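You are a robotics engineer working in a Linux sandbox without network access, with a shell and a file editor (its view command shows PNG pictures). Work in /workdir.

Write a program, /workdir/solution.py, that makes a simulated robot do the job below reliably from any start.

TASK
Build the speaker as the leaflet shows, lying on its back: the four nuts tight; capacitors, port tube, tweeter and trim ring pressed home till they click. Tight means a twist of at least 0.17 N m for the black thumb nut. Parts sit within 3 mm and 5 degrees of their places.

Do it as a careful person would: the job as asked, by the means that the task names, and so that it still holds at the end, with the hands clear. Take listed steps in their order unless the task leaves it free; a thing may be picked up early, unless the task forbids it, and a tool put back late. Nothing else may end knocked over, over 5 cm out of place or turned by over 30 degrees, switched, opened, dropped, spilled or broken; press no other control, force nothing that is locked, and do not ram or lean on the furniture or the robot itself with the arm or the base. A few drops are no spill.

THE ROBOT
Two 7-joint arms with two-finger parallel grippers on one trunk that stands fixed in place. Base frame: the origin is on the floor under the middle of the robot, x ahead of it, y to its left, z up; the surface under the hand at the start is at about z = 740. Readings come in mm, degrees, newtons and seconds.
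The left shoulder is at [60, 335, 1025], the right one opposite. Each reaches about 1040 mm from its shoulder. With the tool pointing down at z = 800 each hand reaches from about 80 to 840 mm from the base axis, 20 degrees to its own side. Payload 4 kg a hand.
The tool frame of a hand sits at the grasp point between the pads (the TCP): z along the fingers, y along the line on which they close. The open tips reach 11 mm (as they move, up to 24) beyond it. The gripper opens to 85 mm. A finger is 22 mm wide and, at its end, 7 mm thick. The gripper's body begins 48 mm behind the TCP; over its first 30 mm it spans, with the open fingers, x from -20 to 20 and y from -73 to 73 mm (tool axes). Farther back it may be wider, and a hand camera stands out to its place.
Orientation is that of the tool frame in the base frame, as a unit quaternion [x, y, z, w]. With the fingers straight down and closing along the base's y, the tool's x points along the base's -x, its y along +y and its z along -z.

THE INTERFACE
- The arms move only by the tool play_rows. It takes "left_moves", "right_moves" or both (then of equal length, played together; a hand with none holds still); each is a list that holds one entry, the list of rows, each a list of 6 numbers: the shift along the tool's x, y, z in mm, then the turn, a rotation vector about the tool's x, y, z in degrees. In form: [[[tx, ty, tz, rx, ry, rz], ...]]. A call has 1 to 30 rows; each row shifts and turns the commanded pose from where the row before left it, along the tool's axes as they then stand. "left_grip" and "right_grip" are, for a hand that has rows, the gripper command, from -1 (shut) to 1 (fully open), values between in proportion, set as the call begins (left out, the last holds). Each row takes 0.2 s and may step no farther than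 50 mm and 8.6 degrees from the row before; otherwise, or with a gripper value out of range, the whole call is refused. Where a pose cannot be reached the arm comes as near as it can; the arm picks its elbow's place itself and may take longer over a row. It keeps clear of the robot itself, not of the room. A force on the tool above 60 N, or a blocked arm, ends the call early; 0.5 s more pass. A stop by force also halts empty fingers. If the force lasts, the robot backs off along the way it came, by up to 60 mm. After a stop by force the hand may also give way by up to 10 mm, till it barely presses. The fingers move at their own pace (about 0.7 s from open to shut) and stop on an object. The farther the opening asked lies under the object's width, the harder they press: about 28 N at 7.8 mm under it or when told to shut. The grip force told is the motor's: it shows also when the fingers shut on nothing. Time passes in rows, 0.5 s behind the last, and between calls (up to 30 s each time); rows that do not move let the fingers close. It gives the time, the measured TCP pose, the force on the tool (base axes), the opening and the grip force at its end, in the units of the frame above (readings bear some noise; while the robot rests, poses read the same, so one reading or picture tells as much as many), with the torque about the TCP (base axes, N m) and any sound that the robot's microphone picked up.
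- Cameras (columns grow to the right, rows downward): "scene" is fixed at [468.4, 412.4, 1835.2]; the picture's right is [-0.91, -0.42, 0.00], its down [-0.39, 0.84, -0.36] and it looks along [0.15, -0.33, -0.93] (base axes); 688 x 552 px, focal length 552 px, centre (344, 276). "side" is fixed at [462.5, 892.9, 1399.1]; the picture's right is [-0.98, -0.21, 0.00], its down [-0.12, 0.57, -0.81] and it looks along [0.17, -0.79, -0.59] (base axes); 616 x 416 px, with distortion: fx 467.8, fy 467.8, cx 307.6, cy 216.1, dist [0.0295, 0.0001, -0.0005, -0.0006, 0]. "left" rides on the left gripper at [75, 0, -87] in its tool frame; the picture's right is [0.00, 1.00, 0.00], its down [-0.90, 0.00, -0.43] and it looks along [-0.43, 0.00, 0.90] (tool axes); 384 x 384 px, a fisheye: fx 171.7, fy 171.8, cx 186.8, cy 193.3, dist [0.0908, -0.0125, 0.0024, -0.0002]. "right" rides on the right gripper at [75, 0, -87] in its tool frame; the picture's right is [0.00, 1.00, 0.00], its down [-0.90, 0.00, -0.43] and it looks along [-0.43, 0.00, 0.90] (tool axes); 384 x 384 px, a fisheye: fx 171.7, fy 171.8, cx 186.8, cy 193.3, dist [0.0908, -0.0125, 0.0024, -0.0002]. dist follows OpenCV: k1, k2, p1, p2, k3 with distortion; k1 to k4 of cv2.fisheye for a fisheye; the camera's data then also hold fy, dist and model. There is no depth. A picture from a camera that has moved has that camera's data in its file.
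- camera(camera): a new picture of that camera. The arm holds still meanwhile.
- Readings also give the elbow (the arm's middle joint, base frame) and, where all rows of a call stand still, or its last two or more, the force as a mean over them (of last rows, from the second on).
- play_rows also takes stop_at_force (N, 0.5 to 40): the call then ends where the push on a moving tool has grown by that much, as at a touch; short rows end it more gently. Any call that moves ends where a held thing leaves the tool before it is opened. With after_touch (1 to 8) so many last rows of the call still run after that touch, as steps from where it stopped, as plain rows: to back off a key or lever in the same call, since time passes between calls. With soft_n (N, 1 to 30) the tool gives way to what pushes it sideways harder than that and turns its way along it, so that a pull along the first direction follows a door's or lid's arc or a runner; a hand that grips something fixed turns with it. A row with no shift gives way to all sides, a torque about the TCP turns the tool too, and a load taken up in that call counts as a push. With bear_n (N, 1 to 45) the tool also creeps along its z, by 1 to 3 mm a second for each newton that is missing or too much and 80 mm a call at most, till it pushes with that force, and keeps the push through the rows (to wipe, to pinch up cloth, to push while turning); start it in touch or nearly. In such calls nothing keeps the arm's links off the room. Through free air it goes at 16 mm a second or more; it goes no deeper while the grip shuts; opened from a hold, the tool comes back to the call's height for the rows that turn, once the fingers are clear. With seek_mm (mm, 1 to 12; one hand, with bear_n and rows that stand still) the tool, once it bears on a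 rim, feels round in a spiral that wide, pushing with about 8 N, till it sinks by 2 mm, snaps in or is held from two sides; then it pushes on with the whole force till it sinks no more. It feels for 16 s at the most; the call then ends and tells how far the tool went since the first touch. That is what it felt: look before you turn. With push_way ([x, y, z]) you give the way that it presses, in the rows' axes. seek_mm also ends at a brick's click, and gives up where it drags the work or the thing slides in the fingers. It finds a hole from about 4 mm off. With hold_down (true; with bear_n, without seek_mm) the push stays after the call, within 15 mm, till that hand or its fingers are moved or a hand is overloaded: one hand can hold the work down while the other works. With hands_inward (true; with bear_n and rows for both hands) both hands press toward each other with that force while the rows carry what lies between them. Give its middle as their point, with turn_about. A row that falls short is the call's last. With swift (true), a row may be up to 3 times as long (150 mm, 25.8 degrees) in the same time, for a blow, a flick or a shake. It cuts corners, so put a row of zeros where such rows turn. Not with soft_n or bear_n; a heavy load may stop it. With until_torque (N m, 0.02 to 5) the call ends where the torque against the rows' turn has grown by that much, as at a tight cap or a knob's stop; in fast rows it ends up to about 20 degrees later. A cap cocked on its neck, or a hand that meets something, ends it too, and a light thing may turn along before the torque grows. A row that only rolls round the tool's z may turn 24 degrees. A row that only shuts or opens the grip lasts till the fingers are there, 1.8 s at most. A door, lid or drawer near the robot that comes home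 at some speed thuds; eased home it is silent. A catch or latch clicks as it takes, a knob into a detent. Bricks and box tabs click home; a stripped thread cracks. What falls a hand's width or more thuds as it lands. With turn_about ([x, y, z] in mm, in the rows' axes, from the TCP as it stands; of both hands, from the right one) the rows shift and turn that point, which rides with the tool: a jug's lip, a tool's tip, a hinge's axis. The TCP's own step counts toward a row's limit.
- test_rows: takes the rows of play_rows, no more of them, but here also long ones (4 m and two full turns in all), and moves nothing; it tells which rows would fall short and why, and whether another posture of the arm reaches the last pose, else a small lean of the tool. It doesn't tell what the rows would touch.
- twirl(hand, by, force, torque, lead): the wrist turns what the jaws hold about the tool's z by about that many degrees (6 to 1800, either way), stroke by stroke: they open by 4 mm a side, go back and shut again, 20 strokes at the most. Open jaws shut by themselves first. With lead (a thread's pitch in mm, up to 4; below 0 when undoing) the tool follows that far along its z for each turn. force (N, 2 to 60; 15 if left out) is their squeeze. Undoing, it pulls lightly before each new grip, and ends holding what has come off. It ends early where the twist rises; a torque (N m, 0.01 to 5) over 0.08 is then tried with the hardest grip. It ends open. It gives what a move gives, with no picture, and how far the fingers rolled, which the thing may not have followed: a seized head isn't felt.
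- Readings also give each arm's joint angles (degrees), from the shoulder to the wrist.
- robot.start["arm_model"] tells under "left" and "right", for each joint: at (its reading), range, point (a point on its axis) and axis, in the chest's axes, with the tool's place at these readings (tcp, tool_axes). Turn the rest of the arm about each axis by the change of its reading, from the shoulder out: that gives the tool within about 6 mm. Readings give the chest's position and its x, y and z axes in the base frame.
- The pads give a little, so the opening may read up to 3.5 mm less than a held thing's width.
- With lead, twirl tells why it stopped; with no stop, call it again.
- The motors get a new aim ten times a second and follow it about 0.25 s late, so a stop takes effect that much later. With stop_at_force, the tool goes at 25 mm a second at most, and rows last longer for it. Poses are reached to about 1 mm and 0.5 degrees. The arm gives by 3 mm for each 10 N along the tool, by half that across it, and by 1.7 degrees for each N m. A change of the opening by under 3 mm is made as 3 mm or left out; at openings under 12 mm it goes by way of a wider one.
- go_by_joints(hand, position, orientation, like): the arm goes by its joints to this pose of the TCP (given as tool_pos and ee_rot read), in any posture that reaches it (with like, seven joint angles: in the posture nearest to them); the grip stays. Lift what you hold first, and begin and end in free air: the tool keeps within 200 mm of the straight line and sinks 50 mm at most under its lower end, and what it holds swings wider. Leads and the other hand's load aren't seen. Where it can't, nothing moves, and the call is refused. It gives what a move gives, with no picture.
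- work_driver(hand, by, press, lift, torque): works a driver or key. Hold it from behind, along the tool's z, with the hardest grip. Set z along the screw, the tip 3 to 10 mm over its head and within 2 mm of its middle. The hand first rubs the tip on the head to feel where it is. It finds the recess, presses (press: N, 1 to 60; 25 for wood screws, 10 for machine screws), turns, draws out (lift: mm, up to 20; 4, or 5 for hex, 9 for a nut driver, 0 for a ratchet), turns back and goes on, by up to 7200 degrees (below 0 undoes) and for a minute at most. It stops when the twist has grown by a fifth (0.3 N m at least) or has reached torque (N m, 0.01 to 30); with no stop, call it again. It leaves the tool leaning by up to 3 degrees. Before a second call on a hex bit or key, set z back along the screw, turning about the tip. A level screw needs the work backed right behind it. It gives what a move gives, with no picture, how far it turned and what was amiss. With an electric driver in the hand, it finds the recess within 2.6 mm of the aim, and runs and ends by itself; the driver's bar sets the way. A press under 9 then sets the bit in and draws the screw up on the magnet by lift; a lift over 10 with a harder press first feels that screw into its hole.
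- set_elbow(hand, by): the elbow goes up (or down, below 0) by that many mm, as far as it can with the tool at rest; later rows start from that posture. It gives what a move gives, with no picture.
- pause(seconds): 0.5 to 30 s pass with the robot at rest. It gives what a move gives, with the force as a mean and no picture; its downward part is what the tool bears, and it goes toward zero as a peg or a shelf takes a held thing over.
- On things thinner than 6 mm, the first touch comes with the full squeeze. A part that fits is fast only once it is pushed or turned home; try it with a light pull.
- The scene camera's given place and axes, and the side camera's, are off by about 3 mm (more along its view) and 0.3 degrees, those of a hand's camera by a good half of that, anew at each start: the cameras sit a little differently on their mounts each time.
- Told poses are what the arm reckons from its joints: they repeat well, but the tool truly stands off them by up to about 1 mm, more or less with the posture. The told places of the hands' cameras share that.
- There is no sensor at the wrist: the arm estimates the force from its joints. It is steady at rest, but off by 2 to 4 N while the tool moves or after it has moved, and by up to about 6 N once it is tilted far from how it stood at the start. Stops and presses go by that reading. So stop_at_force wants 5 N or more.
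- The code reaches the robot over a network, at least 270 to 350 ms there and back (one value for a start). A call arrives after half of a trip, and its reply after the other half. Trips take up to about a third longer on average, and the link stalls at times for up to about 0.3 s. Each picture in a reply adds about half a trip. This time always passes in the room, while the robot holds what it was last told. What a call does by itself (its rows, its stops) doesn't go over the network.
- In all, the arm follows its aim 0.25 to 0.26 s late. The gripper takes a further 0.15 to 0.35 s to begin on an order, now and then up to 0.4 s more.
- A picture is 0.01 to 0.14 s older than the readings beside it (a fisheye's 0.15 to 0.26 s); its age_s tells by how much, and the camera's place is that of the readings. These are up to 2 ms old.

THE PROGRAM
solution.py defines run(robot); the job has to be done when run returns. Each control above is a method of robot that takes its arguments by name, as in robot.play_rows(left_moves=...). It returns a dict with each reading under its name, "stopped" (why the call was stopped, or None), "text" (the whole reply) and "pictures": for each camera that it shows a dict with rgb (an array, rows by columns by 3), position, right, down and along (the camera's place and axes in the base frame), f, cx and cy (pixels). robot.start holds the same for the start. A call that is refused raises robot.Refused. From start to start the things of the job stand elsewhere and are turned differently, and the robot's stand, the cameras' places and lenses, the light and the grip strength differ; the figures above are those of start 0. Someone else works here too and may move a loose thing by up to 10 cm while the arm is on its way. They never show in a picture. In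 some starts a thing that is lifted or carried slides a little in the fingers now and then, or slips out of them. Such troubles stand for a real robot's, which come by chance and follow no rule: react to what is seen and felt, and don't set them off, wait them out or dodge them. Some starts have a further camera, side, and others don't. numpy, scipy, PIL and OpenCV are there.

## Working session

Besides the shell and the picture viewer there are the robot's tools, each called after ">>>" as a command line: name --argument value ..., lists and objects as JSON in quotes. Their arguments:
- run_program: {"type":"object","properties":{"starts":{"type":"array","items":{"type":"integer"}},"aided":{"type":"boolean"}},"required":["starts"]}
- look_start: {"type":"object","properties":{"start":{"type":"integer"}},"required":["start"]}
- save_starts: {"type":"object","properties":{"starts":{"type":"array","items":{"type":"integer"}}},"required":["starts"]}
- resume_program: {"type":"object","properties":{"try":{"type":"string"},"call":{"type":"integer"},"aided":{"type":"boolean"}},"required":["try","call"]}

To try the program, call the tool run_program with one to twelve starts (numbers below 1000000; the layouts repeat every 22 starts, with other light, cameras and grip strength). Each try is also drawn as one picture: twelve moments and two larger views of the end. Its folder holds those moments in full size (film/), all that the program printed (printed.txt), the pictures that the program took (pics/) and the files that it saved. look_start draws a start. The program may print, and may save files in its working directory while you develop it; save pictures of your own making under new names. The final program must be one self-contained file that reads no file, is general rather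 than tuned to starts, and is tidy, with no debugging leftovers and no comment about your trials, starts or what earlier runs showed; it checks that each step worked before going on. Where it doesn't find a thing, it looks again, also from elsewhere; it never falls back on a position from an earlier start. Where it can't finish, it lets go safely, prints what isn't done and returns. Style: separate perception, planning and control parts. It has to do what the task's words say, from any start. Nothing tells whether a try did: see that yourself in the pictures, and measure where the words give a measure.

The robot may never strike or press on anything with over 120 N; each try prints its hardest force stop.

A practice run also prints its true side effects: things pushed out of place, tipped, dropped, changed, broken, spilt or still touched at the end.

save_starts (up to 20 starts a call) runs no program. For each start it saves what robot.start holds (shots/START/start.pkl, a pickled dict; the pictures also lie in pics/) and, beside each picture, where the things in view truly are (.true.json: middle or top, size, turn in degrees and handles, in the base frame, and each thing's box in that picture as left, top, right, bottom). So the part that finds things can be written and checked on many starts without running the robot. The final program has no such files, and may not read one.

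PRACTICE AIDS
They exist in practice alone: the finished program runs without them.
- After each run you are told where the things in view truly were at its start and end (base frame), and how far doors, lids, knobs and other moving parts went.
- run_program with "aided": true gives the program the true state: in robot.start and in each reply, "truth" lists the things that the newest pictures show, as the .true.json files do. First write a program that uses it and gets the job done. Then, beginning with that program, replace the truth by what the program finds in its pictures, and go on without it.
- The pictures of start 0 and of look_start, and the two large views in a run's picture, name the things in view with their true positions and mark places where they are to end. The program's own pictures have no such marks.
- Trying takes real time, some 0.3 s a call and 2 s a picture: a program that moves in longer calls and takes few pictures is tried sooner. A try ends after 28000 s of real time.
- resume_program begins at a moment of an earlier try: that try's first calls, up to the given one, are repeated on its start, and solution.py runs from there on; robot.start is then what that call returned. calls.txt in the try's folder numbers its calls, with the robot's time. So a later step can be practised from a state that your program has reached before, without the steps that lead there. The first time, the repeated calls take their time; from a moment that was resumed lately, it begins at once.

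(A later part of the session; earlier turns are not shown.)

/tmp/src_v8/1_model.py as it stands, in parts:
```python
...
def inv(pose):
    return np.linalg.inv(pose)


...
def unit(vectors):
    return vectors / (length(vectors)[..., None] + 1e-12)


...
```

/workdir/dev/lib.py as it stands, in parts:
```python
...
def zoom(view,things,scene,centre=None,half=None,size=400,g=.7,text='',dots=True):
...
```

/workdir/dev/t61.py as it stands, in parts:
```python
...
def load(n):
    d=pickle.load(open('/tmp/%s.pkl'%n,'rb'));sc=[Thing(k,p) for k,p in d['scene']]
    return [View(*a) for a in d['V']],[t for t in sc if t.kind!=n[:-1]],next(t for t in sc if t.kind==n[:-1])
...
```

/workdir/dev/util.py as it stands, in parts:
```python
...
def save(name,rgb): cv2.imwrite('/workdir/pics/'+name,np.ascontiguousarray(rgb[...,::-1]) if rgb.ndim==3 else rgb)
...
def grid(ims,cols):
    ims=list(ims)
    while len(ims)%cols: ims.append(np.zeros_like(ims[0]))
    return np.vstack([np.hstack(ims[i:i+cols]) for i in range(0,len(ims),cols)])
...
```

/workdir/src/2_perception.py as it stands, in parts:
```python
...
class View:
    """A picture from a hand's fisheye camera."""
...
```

```bash
cd /workdir; ls runs | grep ^029; cmp solution.py /tmp/solution_029.py && echo same; ls runs/029_*123*; cat runs/029_*123*/printed.txt | tail -60; wc -l solution.py; ls src dev
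```

```text
029_start116
029_start117
029_start118
029_start119
029_start120
029_start121
029_start122
029_start123
029_start124
029_start125
same
calls.txt
film
film.png
pics
printed.txt
solution.py
The speaker is built.
2095 solution.py
dev:
P.pkl
a.py
ba.py
base.py
build.sh
cases.py
drops.py
e1.py
e2.py
e3.py
e4.py
e5.py
ed.py
lib.py
m1.py
m2.py
m3.py
mkcases.py
mounts.pkl
notes.sh
replay.py
sheet.py
stuck.py
sub.py
t1.py
t10.py
t11.py
t12.py
t13.py
t14.py
t15.py
t16.py
t17.py
t18.py
t19.py
t2.py
t20.py
t21.py
t22.py
t23.py
t24.py
t25.py
t26.py
t27.py
t28.py
t29.py
t3.py
t30.py
t31.py
t4.py
t40.py
t41.py
t42.py
t43.py
t44.py
t45.py
t46.py
t47.py
t48.py
t49.py
t5.py
t50.py
t51.py
t52.py
t53.py
t54.py
t6.py
t60.py
t61.py
t62.py
t63.py
t64.py
t65.py
t66.py
t67.py
t68.py
t69.py
t7.py
t8.py
t9.py
util.py
v1.py
worlds.pkl
x_drop.py
x_drop2.py
x_lean.py
x_ring.py

src:
1_model.py
2_perception.py
3_planning.py
4_control.py
5_job.py
debug.py
```

```bash
cd /workdir; cat dev/t66.py; echo ------; head -120 runs/029_start123/calls.txt; ls runs/029_start123/film; ls runs/029_start123/pics | grep png | tr '\n' ' '
```

```text
from lib import *
import json
def views(s,ks):
    P=[p for p in sorted(glob.glob('/workdir/runs/028_start%d/pics/*.png'%s)) if '/000_' not in p];V=[]
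    for k in ks:
        j=json.load(open(P[k-1][:-3]+'json'));j['rgb']=cv2.imread(P[k-1])[...,::-1]
        C=np.eye(4);C[:3]=np.transpose([j[q] for q in ('right','down','along','position')])
        M=np.eye(4);M[:3]=np.transpose([[0,1,0],unit(np.array([-.9,0,-.43])),unit(np.array([-.43,0,.9])),[75,0,-87]])
        V.append(View(j,C@inv(M),85,np.eye(4)))
    return V
ims=[]
for ks in (range(39,43),range(70,74)):
    V=views(109,ks);cab=Thing('cabinet',shift(638,38,740)@turn(z=-98));calibrate_mount(cab,V,[])
    pads=[Thing('pad',cab.pose@shift(-55,27*s,9)) for s in SIGNS];sc=[cab]+pads
    for p in pads:
        refine(p,V,sc,leeway(3,3,5,5),spans=(5,4,2.5,1.5,1.2));L=inv(cab.pose)@p.pose
        print(ks,'cab %.2f'%match(cab,V,[]),'pad',p.middle.round(1),'local',L[:3,3].round(1),'turn',turn_of(L).round(1),'ex %.2f'%exactness(p,V,sc))
    ims+=[zoom(v,[],[],apply(cab.pose,[-30,0,25]),85,330) for v in V]
save('a.png',grid(ims,4))
------
1 5.7 s play_rows
2 9.4 s play_rows
3 9.8 s camera
4 13.6 s play_rows
5 13.9 s camera
6 16.2 s play_rows
7 16.5 s camera
8 18.8 s play_rows
9 22.4 s play_rows
10 22.8 s camera
11 26.6 s play_rows
12 27.0 s camera
13 29.2 s play_rows
14 29.6 s camera
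15 34.7 s play_rows
16 38.3 s play_rows
17 38.7 s camera
18 42.3 s play_rows
19 42.7 s camera
20 46.3 s play_rows
21 46.7 s camera
22 50.1 s play_rows
23 50.5 s camera
24 57.0 s play_rows
25 60.7 s play_rows
26 61.0 s camera
27 64.5 s play_rows
28 64.8 s camera
29 68.3 s play_rows
30 68.6 s camera
31 72.1 s play_rows
32 72.4 s camera
33 89.3 s play_rows
34 89.7 s camera
35 91.6 s play_rows
36 93.6 s play_rows
37 95.3 s play_rows
38 99.0 s play_rows
39 99.3 s camera
40 101.8 s play_rows
41 102.2 s camera
42 105.9 s play_rows
43 107.3 s play_rows
44 108.7 s play_rows
45 109.1 s camera
46 113.5 s play_rows
47 113.8 s camera
48 115.7 s play_rows
49 117.5 s play_rows
50 119.0 s play_rows
51 123.0 s play_rows
52 123.4 s camera
53 125.8 s play_rows
54 126.1 s camera
55 129.1 s play_rows
56 135.0 s play_rows
57 136.4 s play_rows
58 137.8 s play_rows
59 141.7 s play_rows
60 142.1 s camera
61 143.9 s play_rows
62 145.8 s play_rows
63 147.2 s play_rows
64 151.3 s play_rows
65 151.6 s camera
66 153.9 s play_rows
67 154.3 s camera
68 157.4 s play_rows
69 161.4 s play_rows
70 162.8 s play_rows
71 164.3 s play_rows
72 168.3 s play_rows
73 168.7 s camera
74 170.5 s play_rows
75 172.4 s play_rows
76 174.5 s play_rows
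77 178.2 s play_rows
78 178.5 s camera
79 180.9 s play_rows
80 181.2 s camera
81 185.0 s play_rows
82 186.7 s play_rows
83 188.1 s play_rows
84 188.5 s camera
85 192.1 s play_rows
86 192.4 s camera
87 194.2 s play_rows
88 196.1 s play_rows
89 197.7 s play_rows
90 201.6 s play_rows
91 201.9 s camera
92 204.2 s play_rows
93 204.6 s camera
94 207.2 s play_rows
95 208.7 s play_rows
96 210.1 s play_rows
97 214.6 s play_rows
98 216.0 s play_rows
99 219.9 s play_rows
100 220.3 s camera
101 224.1 s play_rows
102 224.4 s camera
103 228.1 s play_rows
104 228.4 s camera
105 232.5 s play_rows
106 232.9 s camera
107 268.1 s play_rows
108 271.9 s play_rows
109 272.3 s camera
110 274.2 s play_rows
111 276.0 s play_rows
112 278.1 s play_rows
113 284.0 s play_rows
114 284.4 s camera
115 286.6 s play_rows
116 287.0 s camera
117 290.0 s play_rows
118 291.6 s play_rows
119 293.1 s play_rows
120 297.4 s play_rows
00_0s.png
01_42s.png
02_72s.png
03_123s.png
04_161s.png
05_228s.png
06_349s.png
07_498s.png
08_721s.png
09_1164s.png
10_1401s.png
11_1592s.png
000_left.png 000_right.png 000_scene.png 000_side.png 004_left.png 007_left.png 009_left.png 013_right.png 016_right.png 018_right.png 022_left.png 025_left.png 027_left.png 030_left.png 034_right.png 037_right.png 039_right.png 042_right.png 045_right.png 051_right.png 054_right.png 059_right.png 062_right.png 068_right.png 070_right.png 077_right.png 083_right.png 086_right.png 093_right.png 099_right.png 102_right.png 106_right.png 109_right.png 114_right.png 117_right.png 125_left.png 127_left.png 130_left.png 132_left.png 136_right.png 142_right.png 144_right.png 151_left.png 153_left.png 155_left.png 157_left.png 161_right.png 166_right.png 171_right.png 175_left.png 181_left.png 185_left.png 187_left.png 193_left.png 199_left.png 201_left.png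 206_left.png 211_left.png 214_right.png 219_right.png 225_right.png 229_left.png 234_left.png 239_left.png 241_left.png 246_left.png 257_left.png 259_left.png 264_left.png 275_left.png 277_left.png 282_left.png 292_left.png 296_right.png 301_right.png 306_right.png 313_right.png 315_right.png 317_right.png 320_right.png 322_right.png 324_right.png 326_right.png 328_right.png 333_right.png 343_right.png 346_left.png 351_left.png 357_left.png 362_left.png 368_left.png 373_left.png 378_left.png 383_left.png 387_left.png 391_right.png 396_right.png 402_left.png 
```

```bash
cd /workdir; cat src/5_job.py
```

```text
# ======================================================================================
# The job
# ======================================================================================

STEPS = (
    ('board', 'cabinet', (60, 0, 13)),
    *(('capacitor', 'board', (*at, 2)) for at in SOCKETS),
    ('coil', 'board', (*POST, 2)),
    *(('pad', 'cabinet', (-55, 27 * s, 9)) for s in SIGNS),
    ('brace', 'cabinet', (BRACE_SLOT, 0, 40)),
    *(('dowel', 'cabinet', (*at, 55)) for at in DOWEL_HOLES),
    ('baffle', 'cabinet', (0, 0, 75)),
    *(('nut', 'baffle', (*at, 12)) for at in STUDS),
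    ('tweeter', 'baffle', (*TWEETER_HOLE, -11)),
    ('port', 'baffle', (*PORT_HOLE, -33)),
    ('woofer', 'baffle', (*WOOFER_HOLE, -32.5)),
    ('ring', 'baffle', (*WOOFER_HOLE, 12)),
)
CLICKING = ('capacitor', 'tweeter', 'port', 'ring')
PRESS_FORCES = (28, 34, 40, 45)
NUT_PITCH, NUT_TORQUE = 1.0, 0.28
SLIDE = 7  # a part may have slid nearly this far down the fingers unseen
TOLERANCE = 2.5
WHIMS = (0, 0, 60, -60, 30, 110, -110, -30, 0, 60)  # one for each attempt at a step


class Job:
    """Takes the leaflet's steps in turn and checks each one."""

    def __init__(self, robot):
        self.arms = [Arm(robot, 'left'), Arm(robot, 'right')]
        self.bench = Bench()
        self.planner = Planner(self.arms, self.bench)
        self.lost = []

    @property
    def clicked(self):
        return any(arm.clicked for arm in self.arms)

    # ---- moving about

    def cross(self, arm, goal, opening=None):
        """Goes to a pose over everything in between. A hand that leans far is set upright while it turns."""
        width, ends = round(arm.opening if opening is None else opening), (arm.aim, goal)
        if arm.tangled or (any(map(leans_far, ends)) and length(turn_of(inv(goal) @ arm.aim)) > 15):
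            here, there = (self.planner.aloft(arm, pose) for pose in ends)
            arm.follow(self.planner.path(arm, here, width), settle=2, opening=opening)
            if arm.tangled:
                arm.untangle([there, here, arm.reach.home])
            arm.go(there)
        arm.go_along(self.planner.path(arm, goal, width), opening)

    def park(self, arm):
        if not arm.parked:
            self.cross(arm, arm.reach.home)
            arm.parked = True

    def travel(self, arm, goal, opening=None):
        """Goes to a pose with the other arm out of the way."""
        self.park(next(other for other in self.arms if other is not arm))
        arm.parked = False
        self.cross(arm, goal, opening)

    def look_from(self, eye):
        arm, tool = self.planner.viewpoint(eye, [arm for arm in self.arms if not arm.load])
        self.travel(arm, tool, 85)
        return arm.look()

    # ---- finding things

    def overview(self, arm):
        """Pictures of the arm's own half of the table."""
        views, side = [], arm.reach.outward
        for x, y, z, heading, lean in ((690, 470, 980, -90, 0), (760, 300, 960, 0, 20), (600, 330, 980, 0, 0)):
            self.travel(arm, shift(x, y * side, z) @ pointing(heading * side, lean), 85)
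            views.append(arm.look())
        return views

    def look_over_table(self):
        return [self.look_from(eye) for eye in table_grid(((600, 900), (-420, 500)), 220, TABLE + 260).reshape(-1, 3)]

    def look_round(self, spot):
        return [self.look_from([*apply(turn(z=angle), [70, 0, 0])[:2] + spot[:2], TABLE + 260]) for angle in (180, 60, -60)]

    def look_closely(self, arm, spot, height):
        views = []
        for tool in self.planner.circle(arm, spot, height):
            self.travel(arm, tool, 85)
            views.append(arm.look())
        return views

    def calibrate(self, arm):
        cabinet = self.bench.first('cabinet')
        views = self.look_closely(arm, cabinet.middle, TABLE + 145)
        calibrate_mount(cabinet, views, [])
        settle_way_round(cabinet, views, [])
        mount = calibrate_mount(cabinet, views, [])
        print('  calibrated', round(match(cabinet, views, []), 2))  # DEV
        if match(cabinet, views, []) < PLAIN:
            raise Setback('the cabinet is not found')
        arm.mount = mount

    def survey(self):
        """Finds the cabinet and all the parts."""
        seen = [self.overview(arm) for arm in self.arms]
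        views = seen[0] + seen[1]
        self.bench.things = [cabinet for _, cabinet in detect('cabinet', views, [], 1)]
        for arm, own in zip(self.arms, seen):
            self.calibrate(arm)
            for view in own:
                view.set_mount(arm.mount)
        missing = self.bench.take_stock(views) and self.bench.take_stock(self.look_over_table())
        if missing:
            raise Setback('not found: ' + ', '.join(missing))
        self.planner.mark_table()

    def inspect(self, guess, haunts, scene):
        """Looks closely at how a thing lies near a guessed place: (merit, thing)."""
        arm = min((arm for arm in self.arms if not arm.load), key=lambda arm: length(guess.middle - arm.reach.shoulder))
        views = self.look_closely(arm, guess.middle, guess.points[:, 2].max() + 25 + guess.shape.size / 2)
        if guess.kind == 'pad' and length(guess.middle - self.bench.work.middle) < 100:
            self.bench.track_work(views[0])  # The two hands' cameras differ, so its seat is gauged with the same one.
        merit, thing = examine(guess, haunts, views, scene)
        if thing.kind == 'ring':
            settle_face(thing, views)
        return merit, thing

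    def hunt(self, thing, views, scene, area):
        """Looks closely at the places where the views suggest the thing; gives the best find, or None.

        A place counts for less each time that the thing was missed there; the longer it takes, the less will do."""
        finds = []
        for promise, guess in guesses(thing, views, scene, area):
            merit, found = self.inspect(guess, thing.haunts, scene)
            if merit > LIKELY - 0.01 * len(thing.blanks) and not found.clashes(scene, 6):
                finds.append((merit + 0.4 * (promise - 1) - 0.1 * thing.misses_at(found.middle), found))
            else:
                thing.blanks.append(guess.middle)
            if finds and finds[-1][0] > CERTAIN:
                break
        return max(finds, key=lambda find: find[0])[1] if finds else None

    def locate(self, thing):
        """Finds a thing again that has been moved or has fallen."""
        bench = self.bench
        whole = thing is bench.work
        riders = [bench.first('cabinet'), *bench.fitted] if whole else [t for t in bench.things if t.host is thing]
        self.planner.caution = 0 if whole else np.clip(2 * (thing.shape.height - 30), 0, 55)
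        scene, views = bench.without(thing, *riders), self.look_round(thing.middle)
        found = (self.hunt(thing, views, scene, around(thing.middle, 140 + thing.shape.size))
                 or self.hunt(thing, views + self.look_over_table(), scene, SEARCH_AREA))
        if not found:
            raise Setback(f'the {thing.kind} cannot be found')
        print('  found', thing.kind, found.middle.round(), round(found.tilt), 'was', thing.middle.round())  # DEV
        self.planner.caution = 0
        if whole:
            bench.move_work(found.pose)
        else:
            thing.put_at(found.pose)

    def sight_part(self, arm, part):
        """Updates the pose of a loose part from close by. A dowel hardly shows, so its holder is looked at."""
        target = part.host if part.host is self.bench.first('holder') else part
        before = target.pose
        for aside in (0, 45):
            if aside:
                self.travel(arm, arm.reach.drawn_in(shift(z=40) @ arm.aim @ shift(-aside), 10))
            views = [arm.look()]
            quality = track(target, views, self.bench.things, 2 if target.kind == 'dowel' else 6)
            print('  sight', target.kind, round(quality, 2), (target.pose - before)[:2, 3].round(1))  # DEV
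            if quality > SEEN or quality + resemblance(target, views, self.bench.without(target)) / 2 > PLAIN:
                return
            target.pose = before
            if target.kind == 'dowel':
                return
        raise Lost(target)

    def sight_work(self, arm, host):
        """Updates the poses of the speaker, of the part of it that is worked on, and of what the arm holds."""
        view = arm.look()
        if arm.load:
            track_load(arm.load, view, self.bench.things, arm.pose, arm.opening)
        if not self.bench.track_work(view):
            raise Lost(self.bench.work)
        if host.kind == 'board':
            before = host.local
            if refine(host, [view], self.bench.things, leeway(0.5, 0.3, 0, 0.5)) < SEEN:
                host.local = before
        return view

    # ---- handling parts

    def pick(self, move):
        arm, part, hold, tool = move.arm, move.part, move.hold, move.taking
        up = way_out(tool)
        above = (part.points[:, 2].max() - apply(tool, hand_points(hold.width))[:, 2].min() + 6) * up / up[2]
        back = turn(z=heading_of(tool))[:2, 0] * -max(20, 55 * tool[2, 0])
        self.travel(arm, self.planner.raised(shift(*back, 28) @ shift(*above) @ tool, hold.gape), hold.gape)
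        self.sight_part(arm, part)
        tool = move.taking
        arm.go_along(self.planner.approach(arm, shift(*above) @ tool))
        if arm.feel_down(tool, 5, 7, up) and arm.miss(tool) > 3:
            raise Setback(f'the fingers met something over the {part.kind}')
        arm.grip(0)
        rolled = part.kind == 'pad' and not part.rest and 3.5 < hold.width - arm.opening < 8
        if abs(arm.opening - hold.width) > 3.5 and not rolled:
            print('  missed', arm.opening)  # DEV
            arm.grip(hold.gape)
            raise Lost(part)
        arm.take_on(move)
        if rolled:
            self.set_down(arm, self.planner.aside(move))
            raise Lost(part, 'lies on its side')

    def let_go(self, arm, host):
        part = arm.unload(host)
        arm.grip(arm.move.hold.release)
        if part.kind == 'ring' and part.rest:  # One finger is still inside it.
            arm.follow(straight_path(arm.reach, arm.aim, arm.reach.drawn_in(arm.aim @ shift(z=-75), 2), 10))
        arm.rise(max(45, part.points[:, 2].max() + 35 - arm.pose[2, 3]))

    def set_down(self, arm, goal):
        """Puts the held part down. If it has swung further than the hand can make up for, it is left to settle."""
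        part, tool = arm.load, goal @ arm.move.grasp
        self.travel(arm, shift(z=40) @ tool)
        track_load(part, arm.look(), self.bench.things, arm.pose, arm.opening)
        if self.planner.can_place(arm, goal, 90):
            tool = goal @ inv(part.local)
        arm.feel_down(shift(z=-1.5) @ tool, 4)
        self.let_go(arm, None)
        part.put_at(goal)

    def drag(self, part):
        """Drags a part into the open if there is a way; it then has to be looked for."""
        move = self.planner.dragging(part)
        if move:
            arm, tool = move.arm, move.taking
            self.travel(arm, shift(z=25) @ tool, 0)
            if arm.feel_down(shift(z=-8) @ tool):
                step = (move.goal - part.pose)[:3, 3] @ tool[:3, :3] / 20
                arm.bear(TOUCH_FORCE, [np.r_[step, 0, 0, 0]] * 20)
                part.pose = move.goal
            arm.rise(45)
            raise Lost(part, 'is hemmed in')

    def make_ready(self, part, seat):
        """Frees a part, rights it and brings it within reach as need be; gives the move to its seat."""
        for _ in range(8):
            toppled, move = part.rest, self.planner.next_move(part, seat)
            if not move:
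                self.drag(part)
                break
            if move.final:
                return move
            print('  relay', move.part.kind, move.part.rest, move.arm.side, move.goal[:3, 3].round(), [round(np.degrees(np.arcsin((p @ move.grasp)[2, 0]))) for p in (move.part.pose, move.goal)])  # DEV
            self.pick(move)
            self.set_down(move.arm, move.goal)
            if toppled and (part.kind, part.rest) in (('board', 0), ('ring', 1), ('capacitor', 0)):
                self.locate(part)  # The first two have tipped over by themselves, the last may stand on its wrong end.
        raise Setback(f'no hand can take the {part.kind} where it lies')

    def insert(self, arm, host, goal):
        """Lowers the held part to its goal, a pose in the host's frame; True if it went as deep as expected."""
        part, hold = arm.load, HOLDS[arm.load.kind]

        def tool(height):
            return shift(z=height) @ host.pose @ goal @ inv(part.local)

        def gap():
            return part.pose[2, 3] - (host.pose @ goal)[2, 3]

        def home():
            print('  gap', round(gap(), 1), (part.pose - host.pose @ goal)[:2, 3].round(1))  # DEV
            expected = {'nut': hold.entry - 0.8, 'ring': hold.drop + SLIDE}.get(part.kind, hold.drop + 2.2)
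            return self.clicked or gap() < expected

        def sight():
            self.sight_work(arm, host)
            off_axis = part.kind == 'nut' and (length(part.local[:2, 3]) > 1.8 or part.local[2, 2] > -0.998)
            if off_axis or not self.planner.can_place(arm, host.pose @ goal, 12, hold.drop):
                raise Setback(f'the {part.kind} has shifted in the fingers')

        near = hold.entry + 13
        hover = max(near, TABLE + 90 - (host.pose @ goal)[2, 3])
        self.travel(arm, tool(hover))
        if hover > near + 20:
            sight()
            arm.go(tool(near), 20)
        for attempt in range(3):
            sight()
            arm.feel_down(tool(hold.drop or -2))
            if not (part.shape.repeats or part.kind == 'nut' or home()):
                arm.seek(26 if part.kind == 'capacitor' else 10, 3 + attempt)
            for radius in (1.2, 1.9, 2.6):
                if home():
                    return True
                before = gap()
                arm.jiggle(radius if gap() > SLIDE else 0.6)
                if hold.entry > 2 * SLIDE - 1 and before - 1 < gap() < SLIDE:
                    return home()
            if home():
                return True
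            arm.rise(near - gap())
        raise Setback(f'the {part.kind} would not go in')

    def tighten(self, arm, host):
        """Runs the held nut down its stud until the twist holds twice over."""
        arm.roll(120, NUT_PITCH)
        nut = arm.unload(host)
        if FAST: return arm.grip(32), arm.rise(45)  # DEV
        for _ in range(10):
            rolled = arm.twirl(by=1080, torque=NUT_TORQUE, lead=NUT_PITCH)
            print('  twirl', rolled, arm.stopped[:30], arm.pose[:3, 3].round(1))  # DEV
            if 'torque' in arm.stopped and rolled < 45:
                arm.rise(45)
                return
        raise Lost(nut)

    def press(self, part, force, attempt=0):
        """Presses a part down if need be; tells how high it stands over where it should."""
        hold, plan = HOLDS[part.kind], self.planner.press(part, attempt)
        if not plan:
            raise Setback(f'no hand can press on the {part.kind}')
        arm, stance = plan[0], inv(part.pose) @ plan[1]
        self.travel(arm, shift(z=max(hold.entry, 15) + 10) @ part.pose @ stance, hold.stance)
        if part.kind != 'ring':
            self.sight_work(arm, part.host)
        elif not self.looks_seated(arm, part) and not part.misses_at(part.middle):
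            raise Lost(part)
        tool = part.pose @ stance
        arm.feel_down(shift(z=-5) @ tool)
        proud = arm.pose[2, 3] - tool[2, 3]
        print('  touch', part.kind, round(proud, 1))  # DEV
        if (-TOLERANCE if part.kind in CLICKING else TOLERANCE) < proud < hold.drop + SLIDE:
            arm.bear(force)
            proud = max(arm.pose[2, 3] - tool[2, 3], 0)
            print('  pressed', (arm.pose - tool)[:3, 3].round(1), arm.clicked)  # DEV
        arm.rise(20)
        return proud

    def looks_seated(self, arm, part):
        view, seat = self.sight_work(arm, part.host), part.local
        quality = track(part, [view], self.bench.things, 3)
        print('  seated', part.kind, round(quality, 2), (part.local - seat)[:2, 3].round(1))  # DEV
        plain = quality > PLAIN and length((part.local - seat)[:3, 3]) < 2
        if not (plain and part.kind == 'board'):
            part.local = seat
        return plain

    def lies_flat(self, part):
        """Foam is too soft to be gauged by touch, so it is looked at from all sides."""
        merit, seen = self.inspect(Thing(part.kind, part.pose), [], self.bench.without(part))
        print('  flat', round(merit, 2), (seen.middle - part.middle).round(1), round(seen.tilt))  # DEV
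        return merit > LIKELY and seen.lies_at(part.pose, TOLERANCE)

    def click_home(self, part):
        """Presses a part ever harder until it has been heard to click."""
        for attempt, force in enumerate(PRESS_FORCES):
            if self.clicked:
                return
            proud = self.press(part, force, attempt)
            if not self.clicked and not -TOLERANCE < proud < SLIDE:
                raise Lost(part)
        if not self.clicked:
            raise Lost(part, 'does not click')

    def draw_near(self):
        """Slides the speaker by its baffle to where the hands can turn every nut."""
        pull, baffle = self.planner.pull(), self.bench.work
        move = pull is not None and self.planner.move(baffle, [pull @ baffle.pose])
        if move:
            print('  pull', pull[:2, 3])  # DEV
            arm, hold = move.arm, HOLDS['baffle']
            self.travel(arm, shift(z=40) @ baffle.pose @ move.grasp, hold.gape)
            self.sight_work(arm, baffle)
            if not arm.feel_down(baffle.pose @ move.grasp, 5, 7):
                arm.grip(0)
                arm.go(pull @ arm.aim, 4)
                self.bench.move_work(pull @ baffle.pose)
                arm.grip(hold.release)
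            arm.rise(60)
            self.sight_work(arm, baffle)

    def fit(self, part, host, seat, afresh):
        """Gets a part to its seat, a pose in the host's frame, fastens it there and checks it by sight or touch.

        A part that seems to lie there already is only checked, unless it is to be put in afresh."""
        nut, sure = part.kind == 'nut', False
        if nut:
            self.draw_near()
        there = part.lies_at(host.pose @ seat, HOLDS['nut'].entry if nut else 3.5)
        if nut or afresh or not there:
            move = self.make_ready(part, host.pose @ seat)
            arm, goal = move.arm, inv(host.pose) @ move.goal
            self.pick(move)
            sure = (nut and there) or self.insert(arm, host, goal)
            (self.tighten if nut else self.let_go)(arm, host)
        part.host, part.local = host, seat
        if FAST and nut: return  # DEV
        if part.kind in CLICKING:
            self.click_home(part)
        elif part.kind == 'pad':
            if not self.lies_flat(part):
                raise Lost(part)
        elif not (sure and self.looks_seated(arm, part)) and abs(self.press(part, 8)) > TOLERANCE:
            raise Lost(part)

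    # ---- keeping at it

    def recover(self):
        """Gets the hands clear and empty, and finds what was lost."""
        for arm in self.arms:
            if not arm.parked and arm.pose[2, 3] < ALOFT - 45:
                arm.rise(45)
        while self.lost:
            self.locate(self.lost[0])
            del self.lost[0]
        for arm in self.arms:
            if arm.load:
                self.set_down(arm, arm.taken_from)

    def persist(self, task):
        """Tries a task, which is told the number of the attempt, until it succeeds."""
        for attempt, whim in enumerate(WHIMS):
            self.planner.whim = whim
            try:
                if attempt:
                    self.recover()
                return task(attempt)
            except TROUBLES as trouble:
                print('SETBACK', trouble if isinstance(trouble, Setback) else 'ERROR ' + __import__('traceback').format_exc())  # DEV
                if attempt == len(WHIMS) - 1:
                    raise
                if isinstance(trouble, Lost) and trouble.thing not in self.lost:
                    self.lost.append(trouble.thing)
                    trouble.thing.blanks.append(trouble.thing.middle)

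    def step(self, kind, host, place):
        host, seat = self.bench.first(host), shift(*place)
        loose = [t for t in self.bench.things if t.kind == kind and t not in self.bench.fitted]
        part = (max if kind == 'nut' else min)(loose, key=lambda t: length(t.middle - host.middle))
        part.haunts += [part.pose, host.pose @ seat]
        for arm in self.arms:
            arm.clicked = False
        self.persist(lambda attempt: self.fit(part, host, seat, afresh=attempt % 2 == 0 and not self.clicked))
        self.bench.fitted.append(part)

    def withdraw(self):
        """Puts down what is still held and takes both hands away from the table."""
        self.lost = []
        for arm in sorted(self.arms, key=lambda arm: not arm.load):
            if arm.load:
                self.set_down(arm, arm.taken_from)
            self.park(arm)


def run(robot):
    job, done = Job(robot), 0
    try:
        job.persist(lambda _: job.survey())
        for step in STEPS:
            job.step(*step)
            done += 1
        print('The speaker is built.')
    except TROUBLES as trouble:
        print(f'Stopped: {trouble}. Not fitted:', ', '.join(kind for kind, _, _ in STEPS[done:]))
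    try:
        job.persist(lambda _: job.withdraw())
    except TROUBLES as trouble:
        print(f'The hands are not clear: {trouble}.')
```

View /workdir/runs/029_start123/film.png

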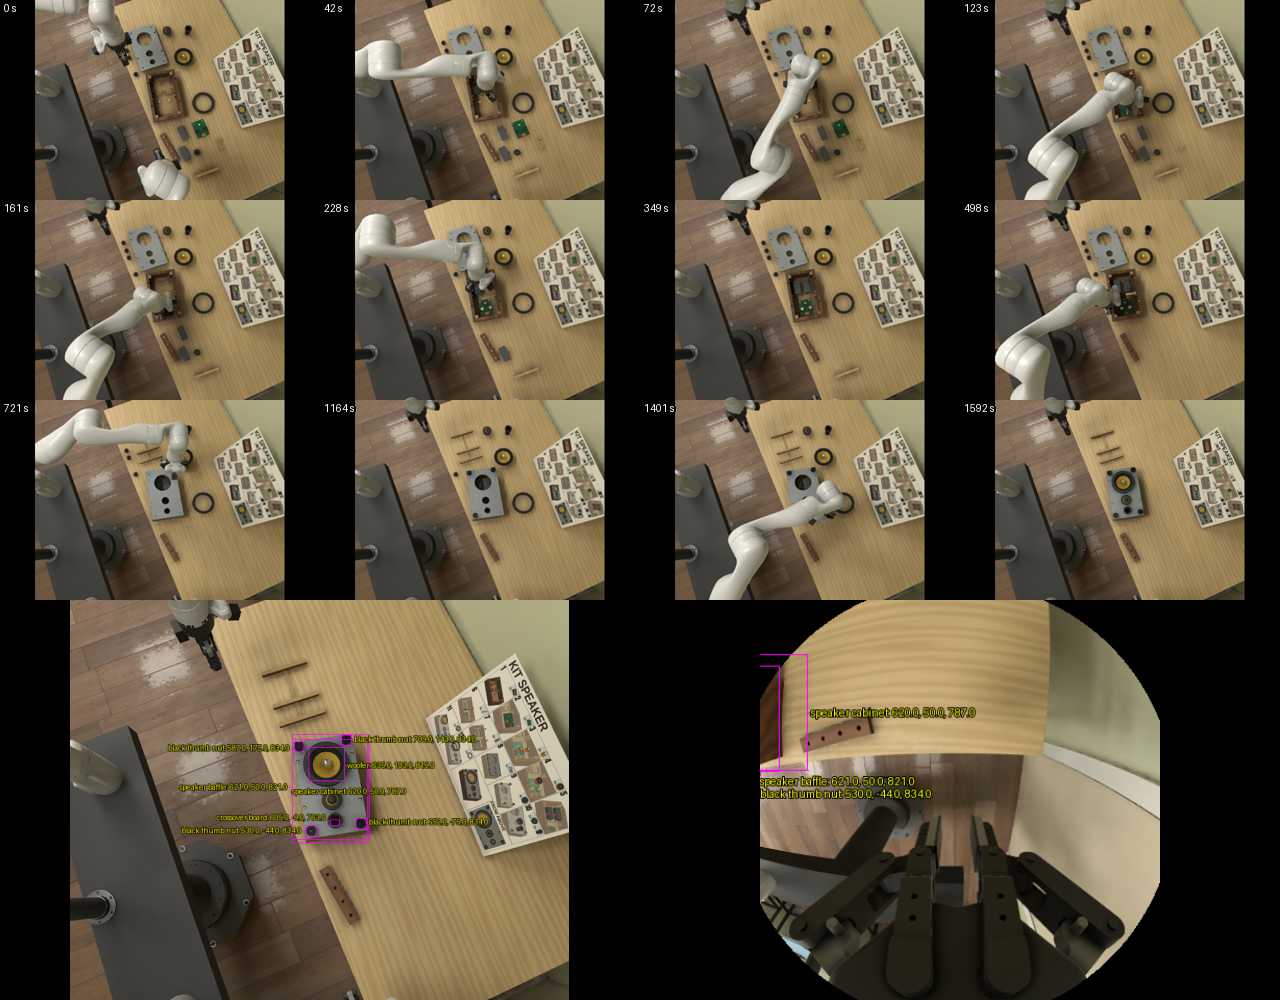

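```bash
cd /workdir/dev; cat lib.py; cat > t70.py <<'EOF'
from lib import *
import json
def views(run,names):
    V=[]
    for n in names:
        p=glob.glob('/workdir/runs/%s/pics/%03d_*.png'%(run,n))[0]
        j=json.load(open(p[:-3]+'json'));j['rgb']=cv2.imread(p)[...,::-1]
        C=np.eye(4);C[:3]=np.transpose([j[q] for q in ('right','down','along','position')])
        M=np.eye(4);M[:3]=np.transpose([[0,1,0],unit(np.array([-.9,0,-.43])),unit(np.array([-.43,0,.9])),[75,0,-87]])
        V.append(View(j,C@inv(M),85,np.eye(4)))
    return V
if __name__=='__main__':
    ims=[]
    for ks in ((109,114,117,142),(125,127,130,132),(151,153,155,157)):
        V=views('029_start123',ks)
        ims+=[zoom(v,[],[],np.array([620,105,765.]),75,330) for v in V]
    save('a.png',grid(ims,4))
EOF
python t70.py; grep -n "def save" -A4 *.py | head; grep -n "pad" ../src/*.py
```

```text
import sys,glob,time
from util import save,grid,gam,pickle
for f in sorted(glob.glob('/workdir/src/[1-5]_*.py')): exec(compile(open(f).read(),f,'exec'))
np.set_printoptions(precision=2,suppress=True,linewidth=200)
NAMES={'speaker cabinet':'cabinet','crossover board':'board','copper coil':'coil','damping pad':'pad','cross brace':'brace','dowel':'dowel','speaker baffle':'baffle','woofer':'woofer','yellow capacitor':'capacitor','black thumb nut':'nut','trim ring':'ring','tweeter':'tweeter','port tube':'port'}
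def mkview(l,mount=np.eye(4)):
    T=np.eye(4);T[:3,:3]=l[4];T[:3,3]=l[3]
    v=View(l[2],T,l[5],mount);v.side=l[0];v.name=l[1];return v
def truthings(T):
    return [Thing(NAMES[t['name']],shift(*t['centre'][:2],t['foot_top_z'][0])@turn(z=t['yaw'])) for t in T if t['name'] in NAMES]
def zoom(view,things,scene,centre=None,half=None,size=400,g=.7,text='',dots=True):
    if centre is None: centre=things[0].middle
    c=view.project(np.asarray(centre,float))
    if half is None: half=1.35*np.hypot(things[0].shape.radius,things[0].shape.height/2)*172/length(centre-view.eye)+4
    s=size/2/half
    M=np.array([[s,0,size/2-s*c[0]],[0,s,size/2-s*c[1]]])
    im=gam(np.clip(cv2.warpAffine(view.rgb,M,(size,size),flags=cv2.INTER_CUBIC),0,255),g)
    fr=cv2.warpAffine(view.free,M,(size,size))>.5
    im[cv2.morphologyEx(fr.astype(np.uint8),cv2.MORPH_GRADIENT,np.ones((2,2)))>0]=(0,200,255)
    for t in [t for t in things if dots and t.kind!='stand']:
        o=Outline(t,view,scene)
        if not len(o): continue
        for u,q in zip(o.pixels@M[:,:2].T+M[:,2],o.support(o.pixels)):
            cv2.circle(im,(int(u[0]*16),int(u[1]*16)),18,(0,255,0) if q>.4 else (255,0,0),-1,cv2.LINE_AA,4)
    cv2.putText(im,text,(4,14),0,.45,(255,0,255),1,cv2.LINE_AA)
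    return im
def desc(t): p=t.pose;return '%s %.1f %.1f %.1f yaw %.1f tilt %.1f'%(t.kind,*p[:3,3],azimuth(p[:,0]),angle_between(p[:3,2],UP))
class Run:
    def __init__(s,name):
        s.name=name;s.__dict__.update(pickle.load(open('/workdir/runs/%s/log.pkl'%name,'rb')))
    def before(s,n):
        return next((e[2] for e in s.log[:n][::-1] if 'left_tool_pos' in e[2]),s.start)
    def tool(s,n,side):
        r=s.before(n);T=shift(*r[side+'_tool_pos']);T[:3,:3]=Rotation.from_quat(r[side+'_ee_rot']).as_matrix();return T
    def cams(s,a=0,b=9999): return [k+1 for k,e in enumerate(s.log) if e[0]=='camera' and a<=k+1<=b]
    def snap(s,n): return s.snaps[min(n,len(s.snaps)-1)]
    def view(s,n):
        n=s.cams(0,n)[-1];e=s.log[n-1];side=e[1]['camera']
        v=View(e[2]['pictures'][side],s.tool(n,side),s.before(n)[side+'_opening'],s.snap(max(n,32))['mounts'][side=='right']);v.side=side;v.n=n;return v
    def scene(s,n): return [Thing(k,p) for k,p in s.snap(n)['scene']]
    def truth(s,n): return next((e[2]['truth'] for e in s.log[:n][::-1] if e[2].get('truth')),[])
    def tr(s,n,kind): return ' | '.join('%s %s y%s t%s'%(kind,t['centre'],t['yaw'],t.get('tilt')) for t in s.truth(n) if NAMES.get(t['name'])==kind)
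    def calls(s,a,b):
        for k in range(a,b+1):
            name,kw,r=s.log[k-1]
            if name=='camera': print(k,'camera');continue
            side=kw.get('hand') or ('left' if 'left_moves' in kw else 'right')
            o={q.replace(side+'_',''):(round(v,2) if np.isscalar(v) and not isinstance(v,str) else v) for q,v in kw.items() if 'moves' not in q and q not in('push_way','hand')}
            print(k,side[0],name[:5],len(kw.get(side+'_moves',[[]])[0]),o,r[side+'_tool_pos'],'F',r[side+'_force'],'T',r[side+'_torque'],'w',r[side+'_opening'],'j7',r[side+'_joint angles'][6],(r.get('stopped') or '')[:60],r.get('heard') or '')
    def pic(s,n,kind=None,half=None,size=400,dots=True,g=.7):
        v=s.view(n);sc=s.scene(v.n);tip=apply(v.tool,[0,0,30])
        if kind is None: return zoom(v,sc,sc,v.eye+v.pose[:3,2]*100,half or 192,size,g,'%s %d'%(s.name,v.n),dots)
        t=min((t for t in sc if t.kind==kind),key=lambda t:length(t.middle-tip))
        return zoom(v,[t],sc,None,half,size,g,'%s %d m%.2f'%(s.name,v.n,match(t,[v],sc)),dots)
util.py:33:def save(name,rgb): cv2.imwrite('/workdir/pics/'+name,np.ascontiguousarray(rgb[...,::-1]) if rgb.ndim==3 else rgb)
util.py-34-def loadpic(path):
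util.py-35-    p=json.load(open(path.replace('.png','.json')));p['rgb']=cv2.imread(path)[...,::-1].copy();return p
util.py-36-def grid(ims,cols):
util.py-37-    ims=list(ims)
../src/1_model.py:252:    'pad': Shape('foam', 23, 2, (
../src/1_model.py:255:    'held pad': Shape('foam', 23, 2, (Solid('foam', (1, 24), (37.3, 8.8)),)),
../src/1_model.py:268:KIT = (('baffle', 1), ('woofer', 1), ('ring', 1), ('board', 1), ('holder', 1), ('pad', 2), ('tweeter', 1),
../src/1_model.py:345:        return any(self.overlap(other) > depth + 6 * ('pad' in (self.kind, other.kind))
../src/1_model.py:364:    pad, tip = opening / 2, fingertip(opening)
../src/1_model.py:365:    swing = np.arcsin(36.8 / 57.15) - np.arcsin((pad - 5.7) / 57.15) - 0.12
../src/1_model.py:367:    finger = [block((pad + 3.5, tip), (pad + 3.5, tip - 38), 3.5, 11),
../src/1_model.py:368:              block((pad + 6, tip - 14), (pad + 11, tip - 42), 5.5, 8),
../src/1_model.py:369:              block((pad + 1, tip - 44), (pad + 29, tip - 53), 6, 13.5),
../src/1_model.py:370:              block((12.7, -78), (pad + 9, tip - 42), 7.5, 19.5),
../src/1_model.py:371:              block(knee, (pad + 25, tip - 51), 6, 13.5)]
../src/2_perception.py:378:    padded = [fft.next_fast_len(n + 2 * half) for n in grid.shape[:2]]
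../src/2_perception.py:381:        return fft.fft2(image.astype(np.complex64), padded)
../src/3_planning.py:25:    'pad': Hold((0, 0, 12), (0, 180), (6, 14, 22, 30), 19, 48, 36, 12, 23.3, 8, 1),
../src/3_planning.py:37:    'pad': ((0, 12.5, 33.4),), 'brace': ((0, 15, 12),), 'dowel': ((0, 17, 8),), 'nut': ((0, 8, 23.5),),
../src/3_planning.py:208:        hold = replace(usual, width=width * (FOAM_SQUEEZE if part.kind == 'pad' else 1), gape=width + 14, release=width + 8)
../src/3_planning.py:347:        cants = PAD_CANT * np.array(sorted(range(-4, 5), key=abs) if part.kind == 'pad' else [0])
../src/3_planning.py:365:        if part.kind == 'pad':
../src/5_job.py:9:    *(('pad', 'cabinet', (-55, 27 * s, 9)) for s in SIGNS),
../src/5_job.py:121:        if guess.kind == 'pad' and length(guess.middle - self.bench.work.middle) < 100:
../src/5_job.py:205:        rolled = part.kind == 'pad' and not part.rest and 3.5 < hold.width - arm.opening < 8
../src/5_job.py:402:        elif part.kind == 'pad':
```

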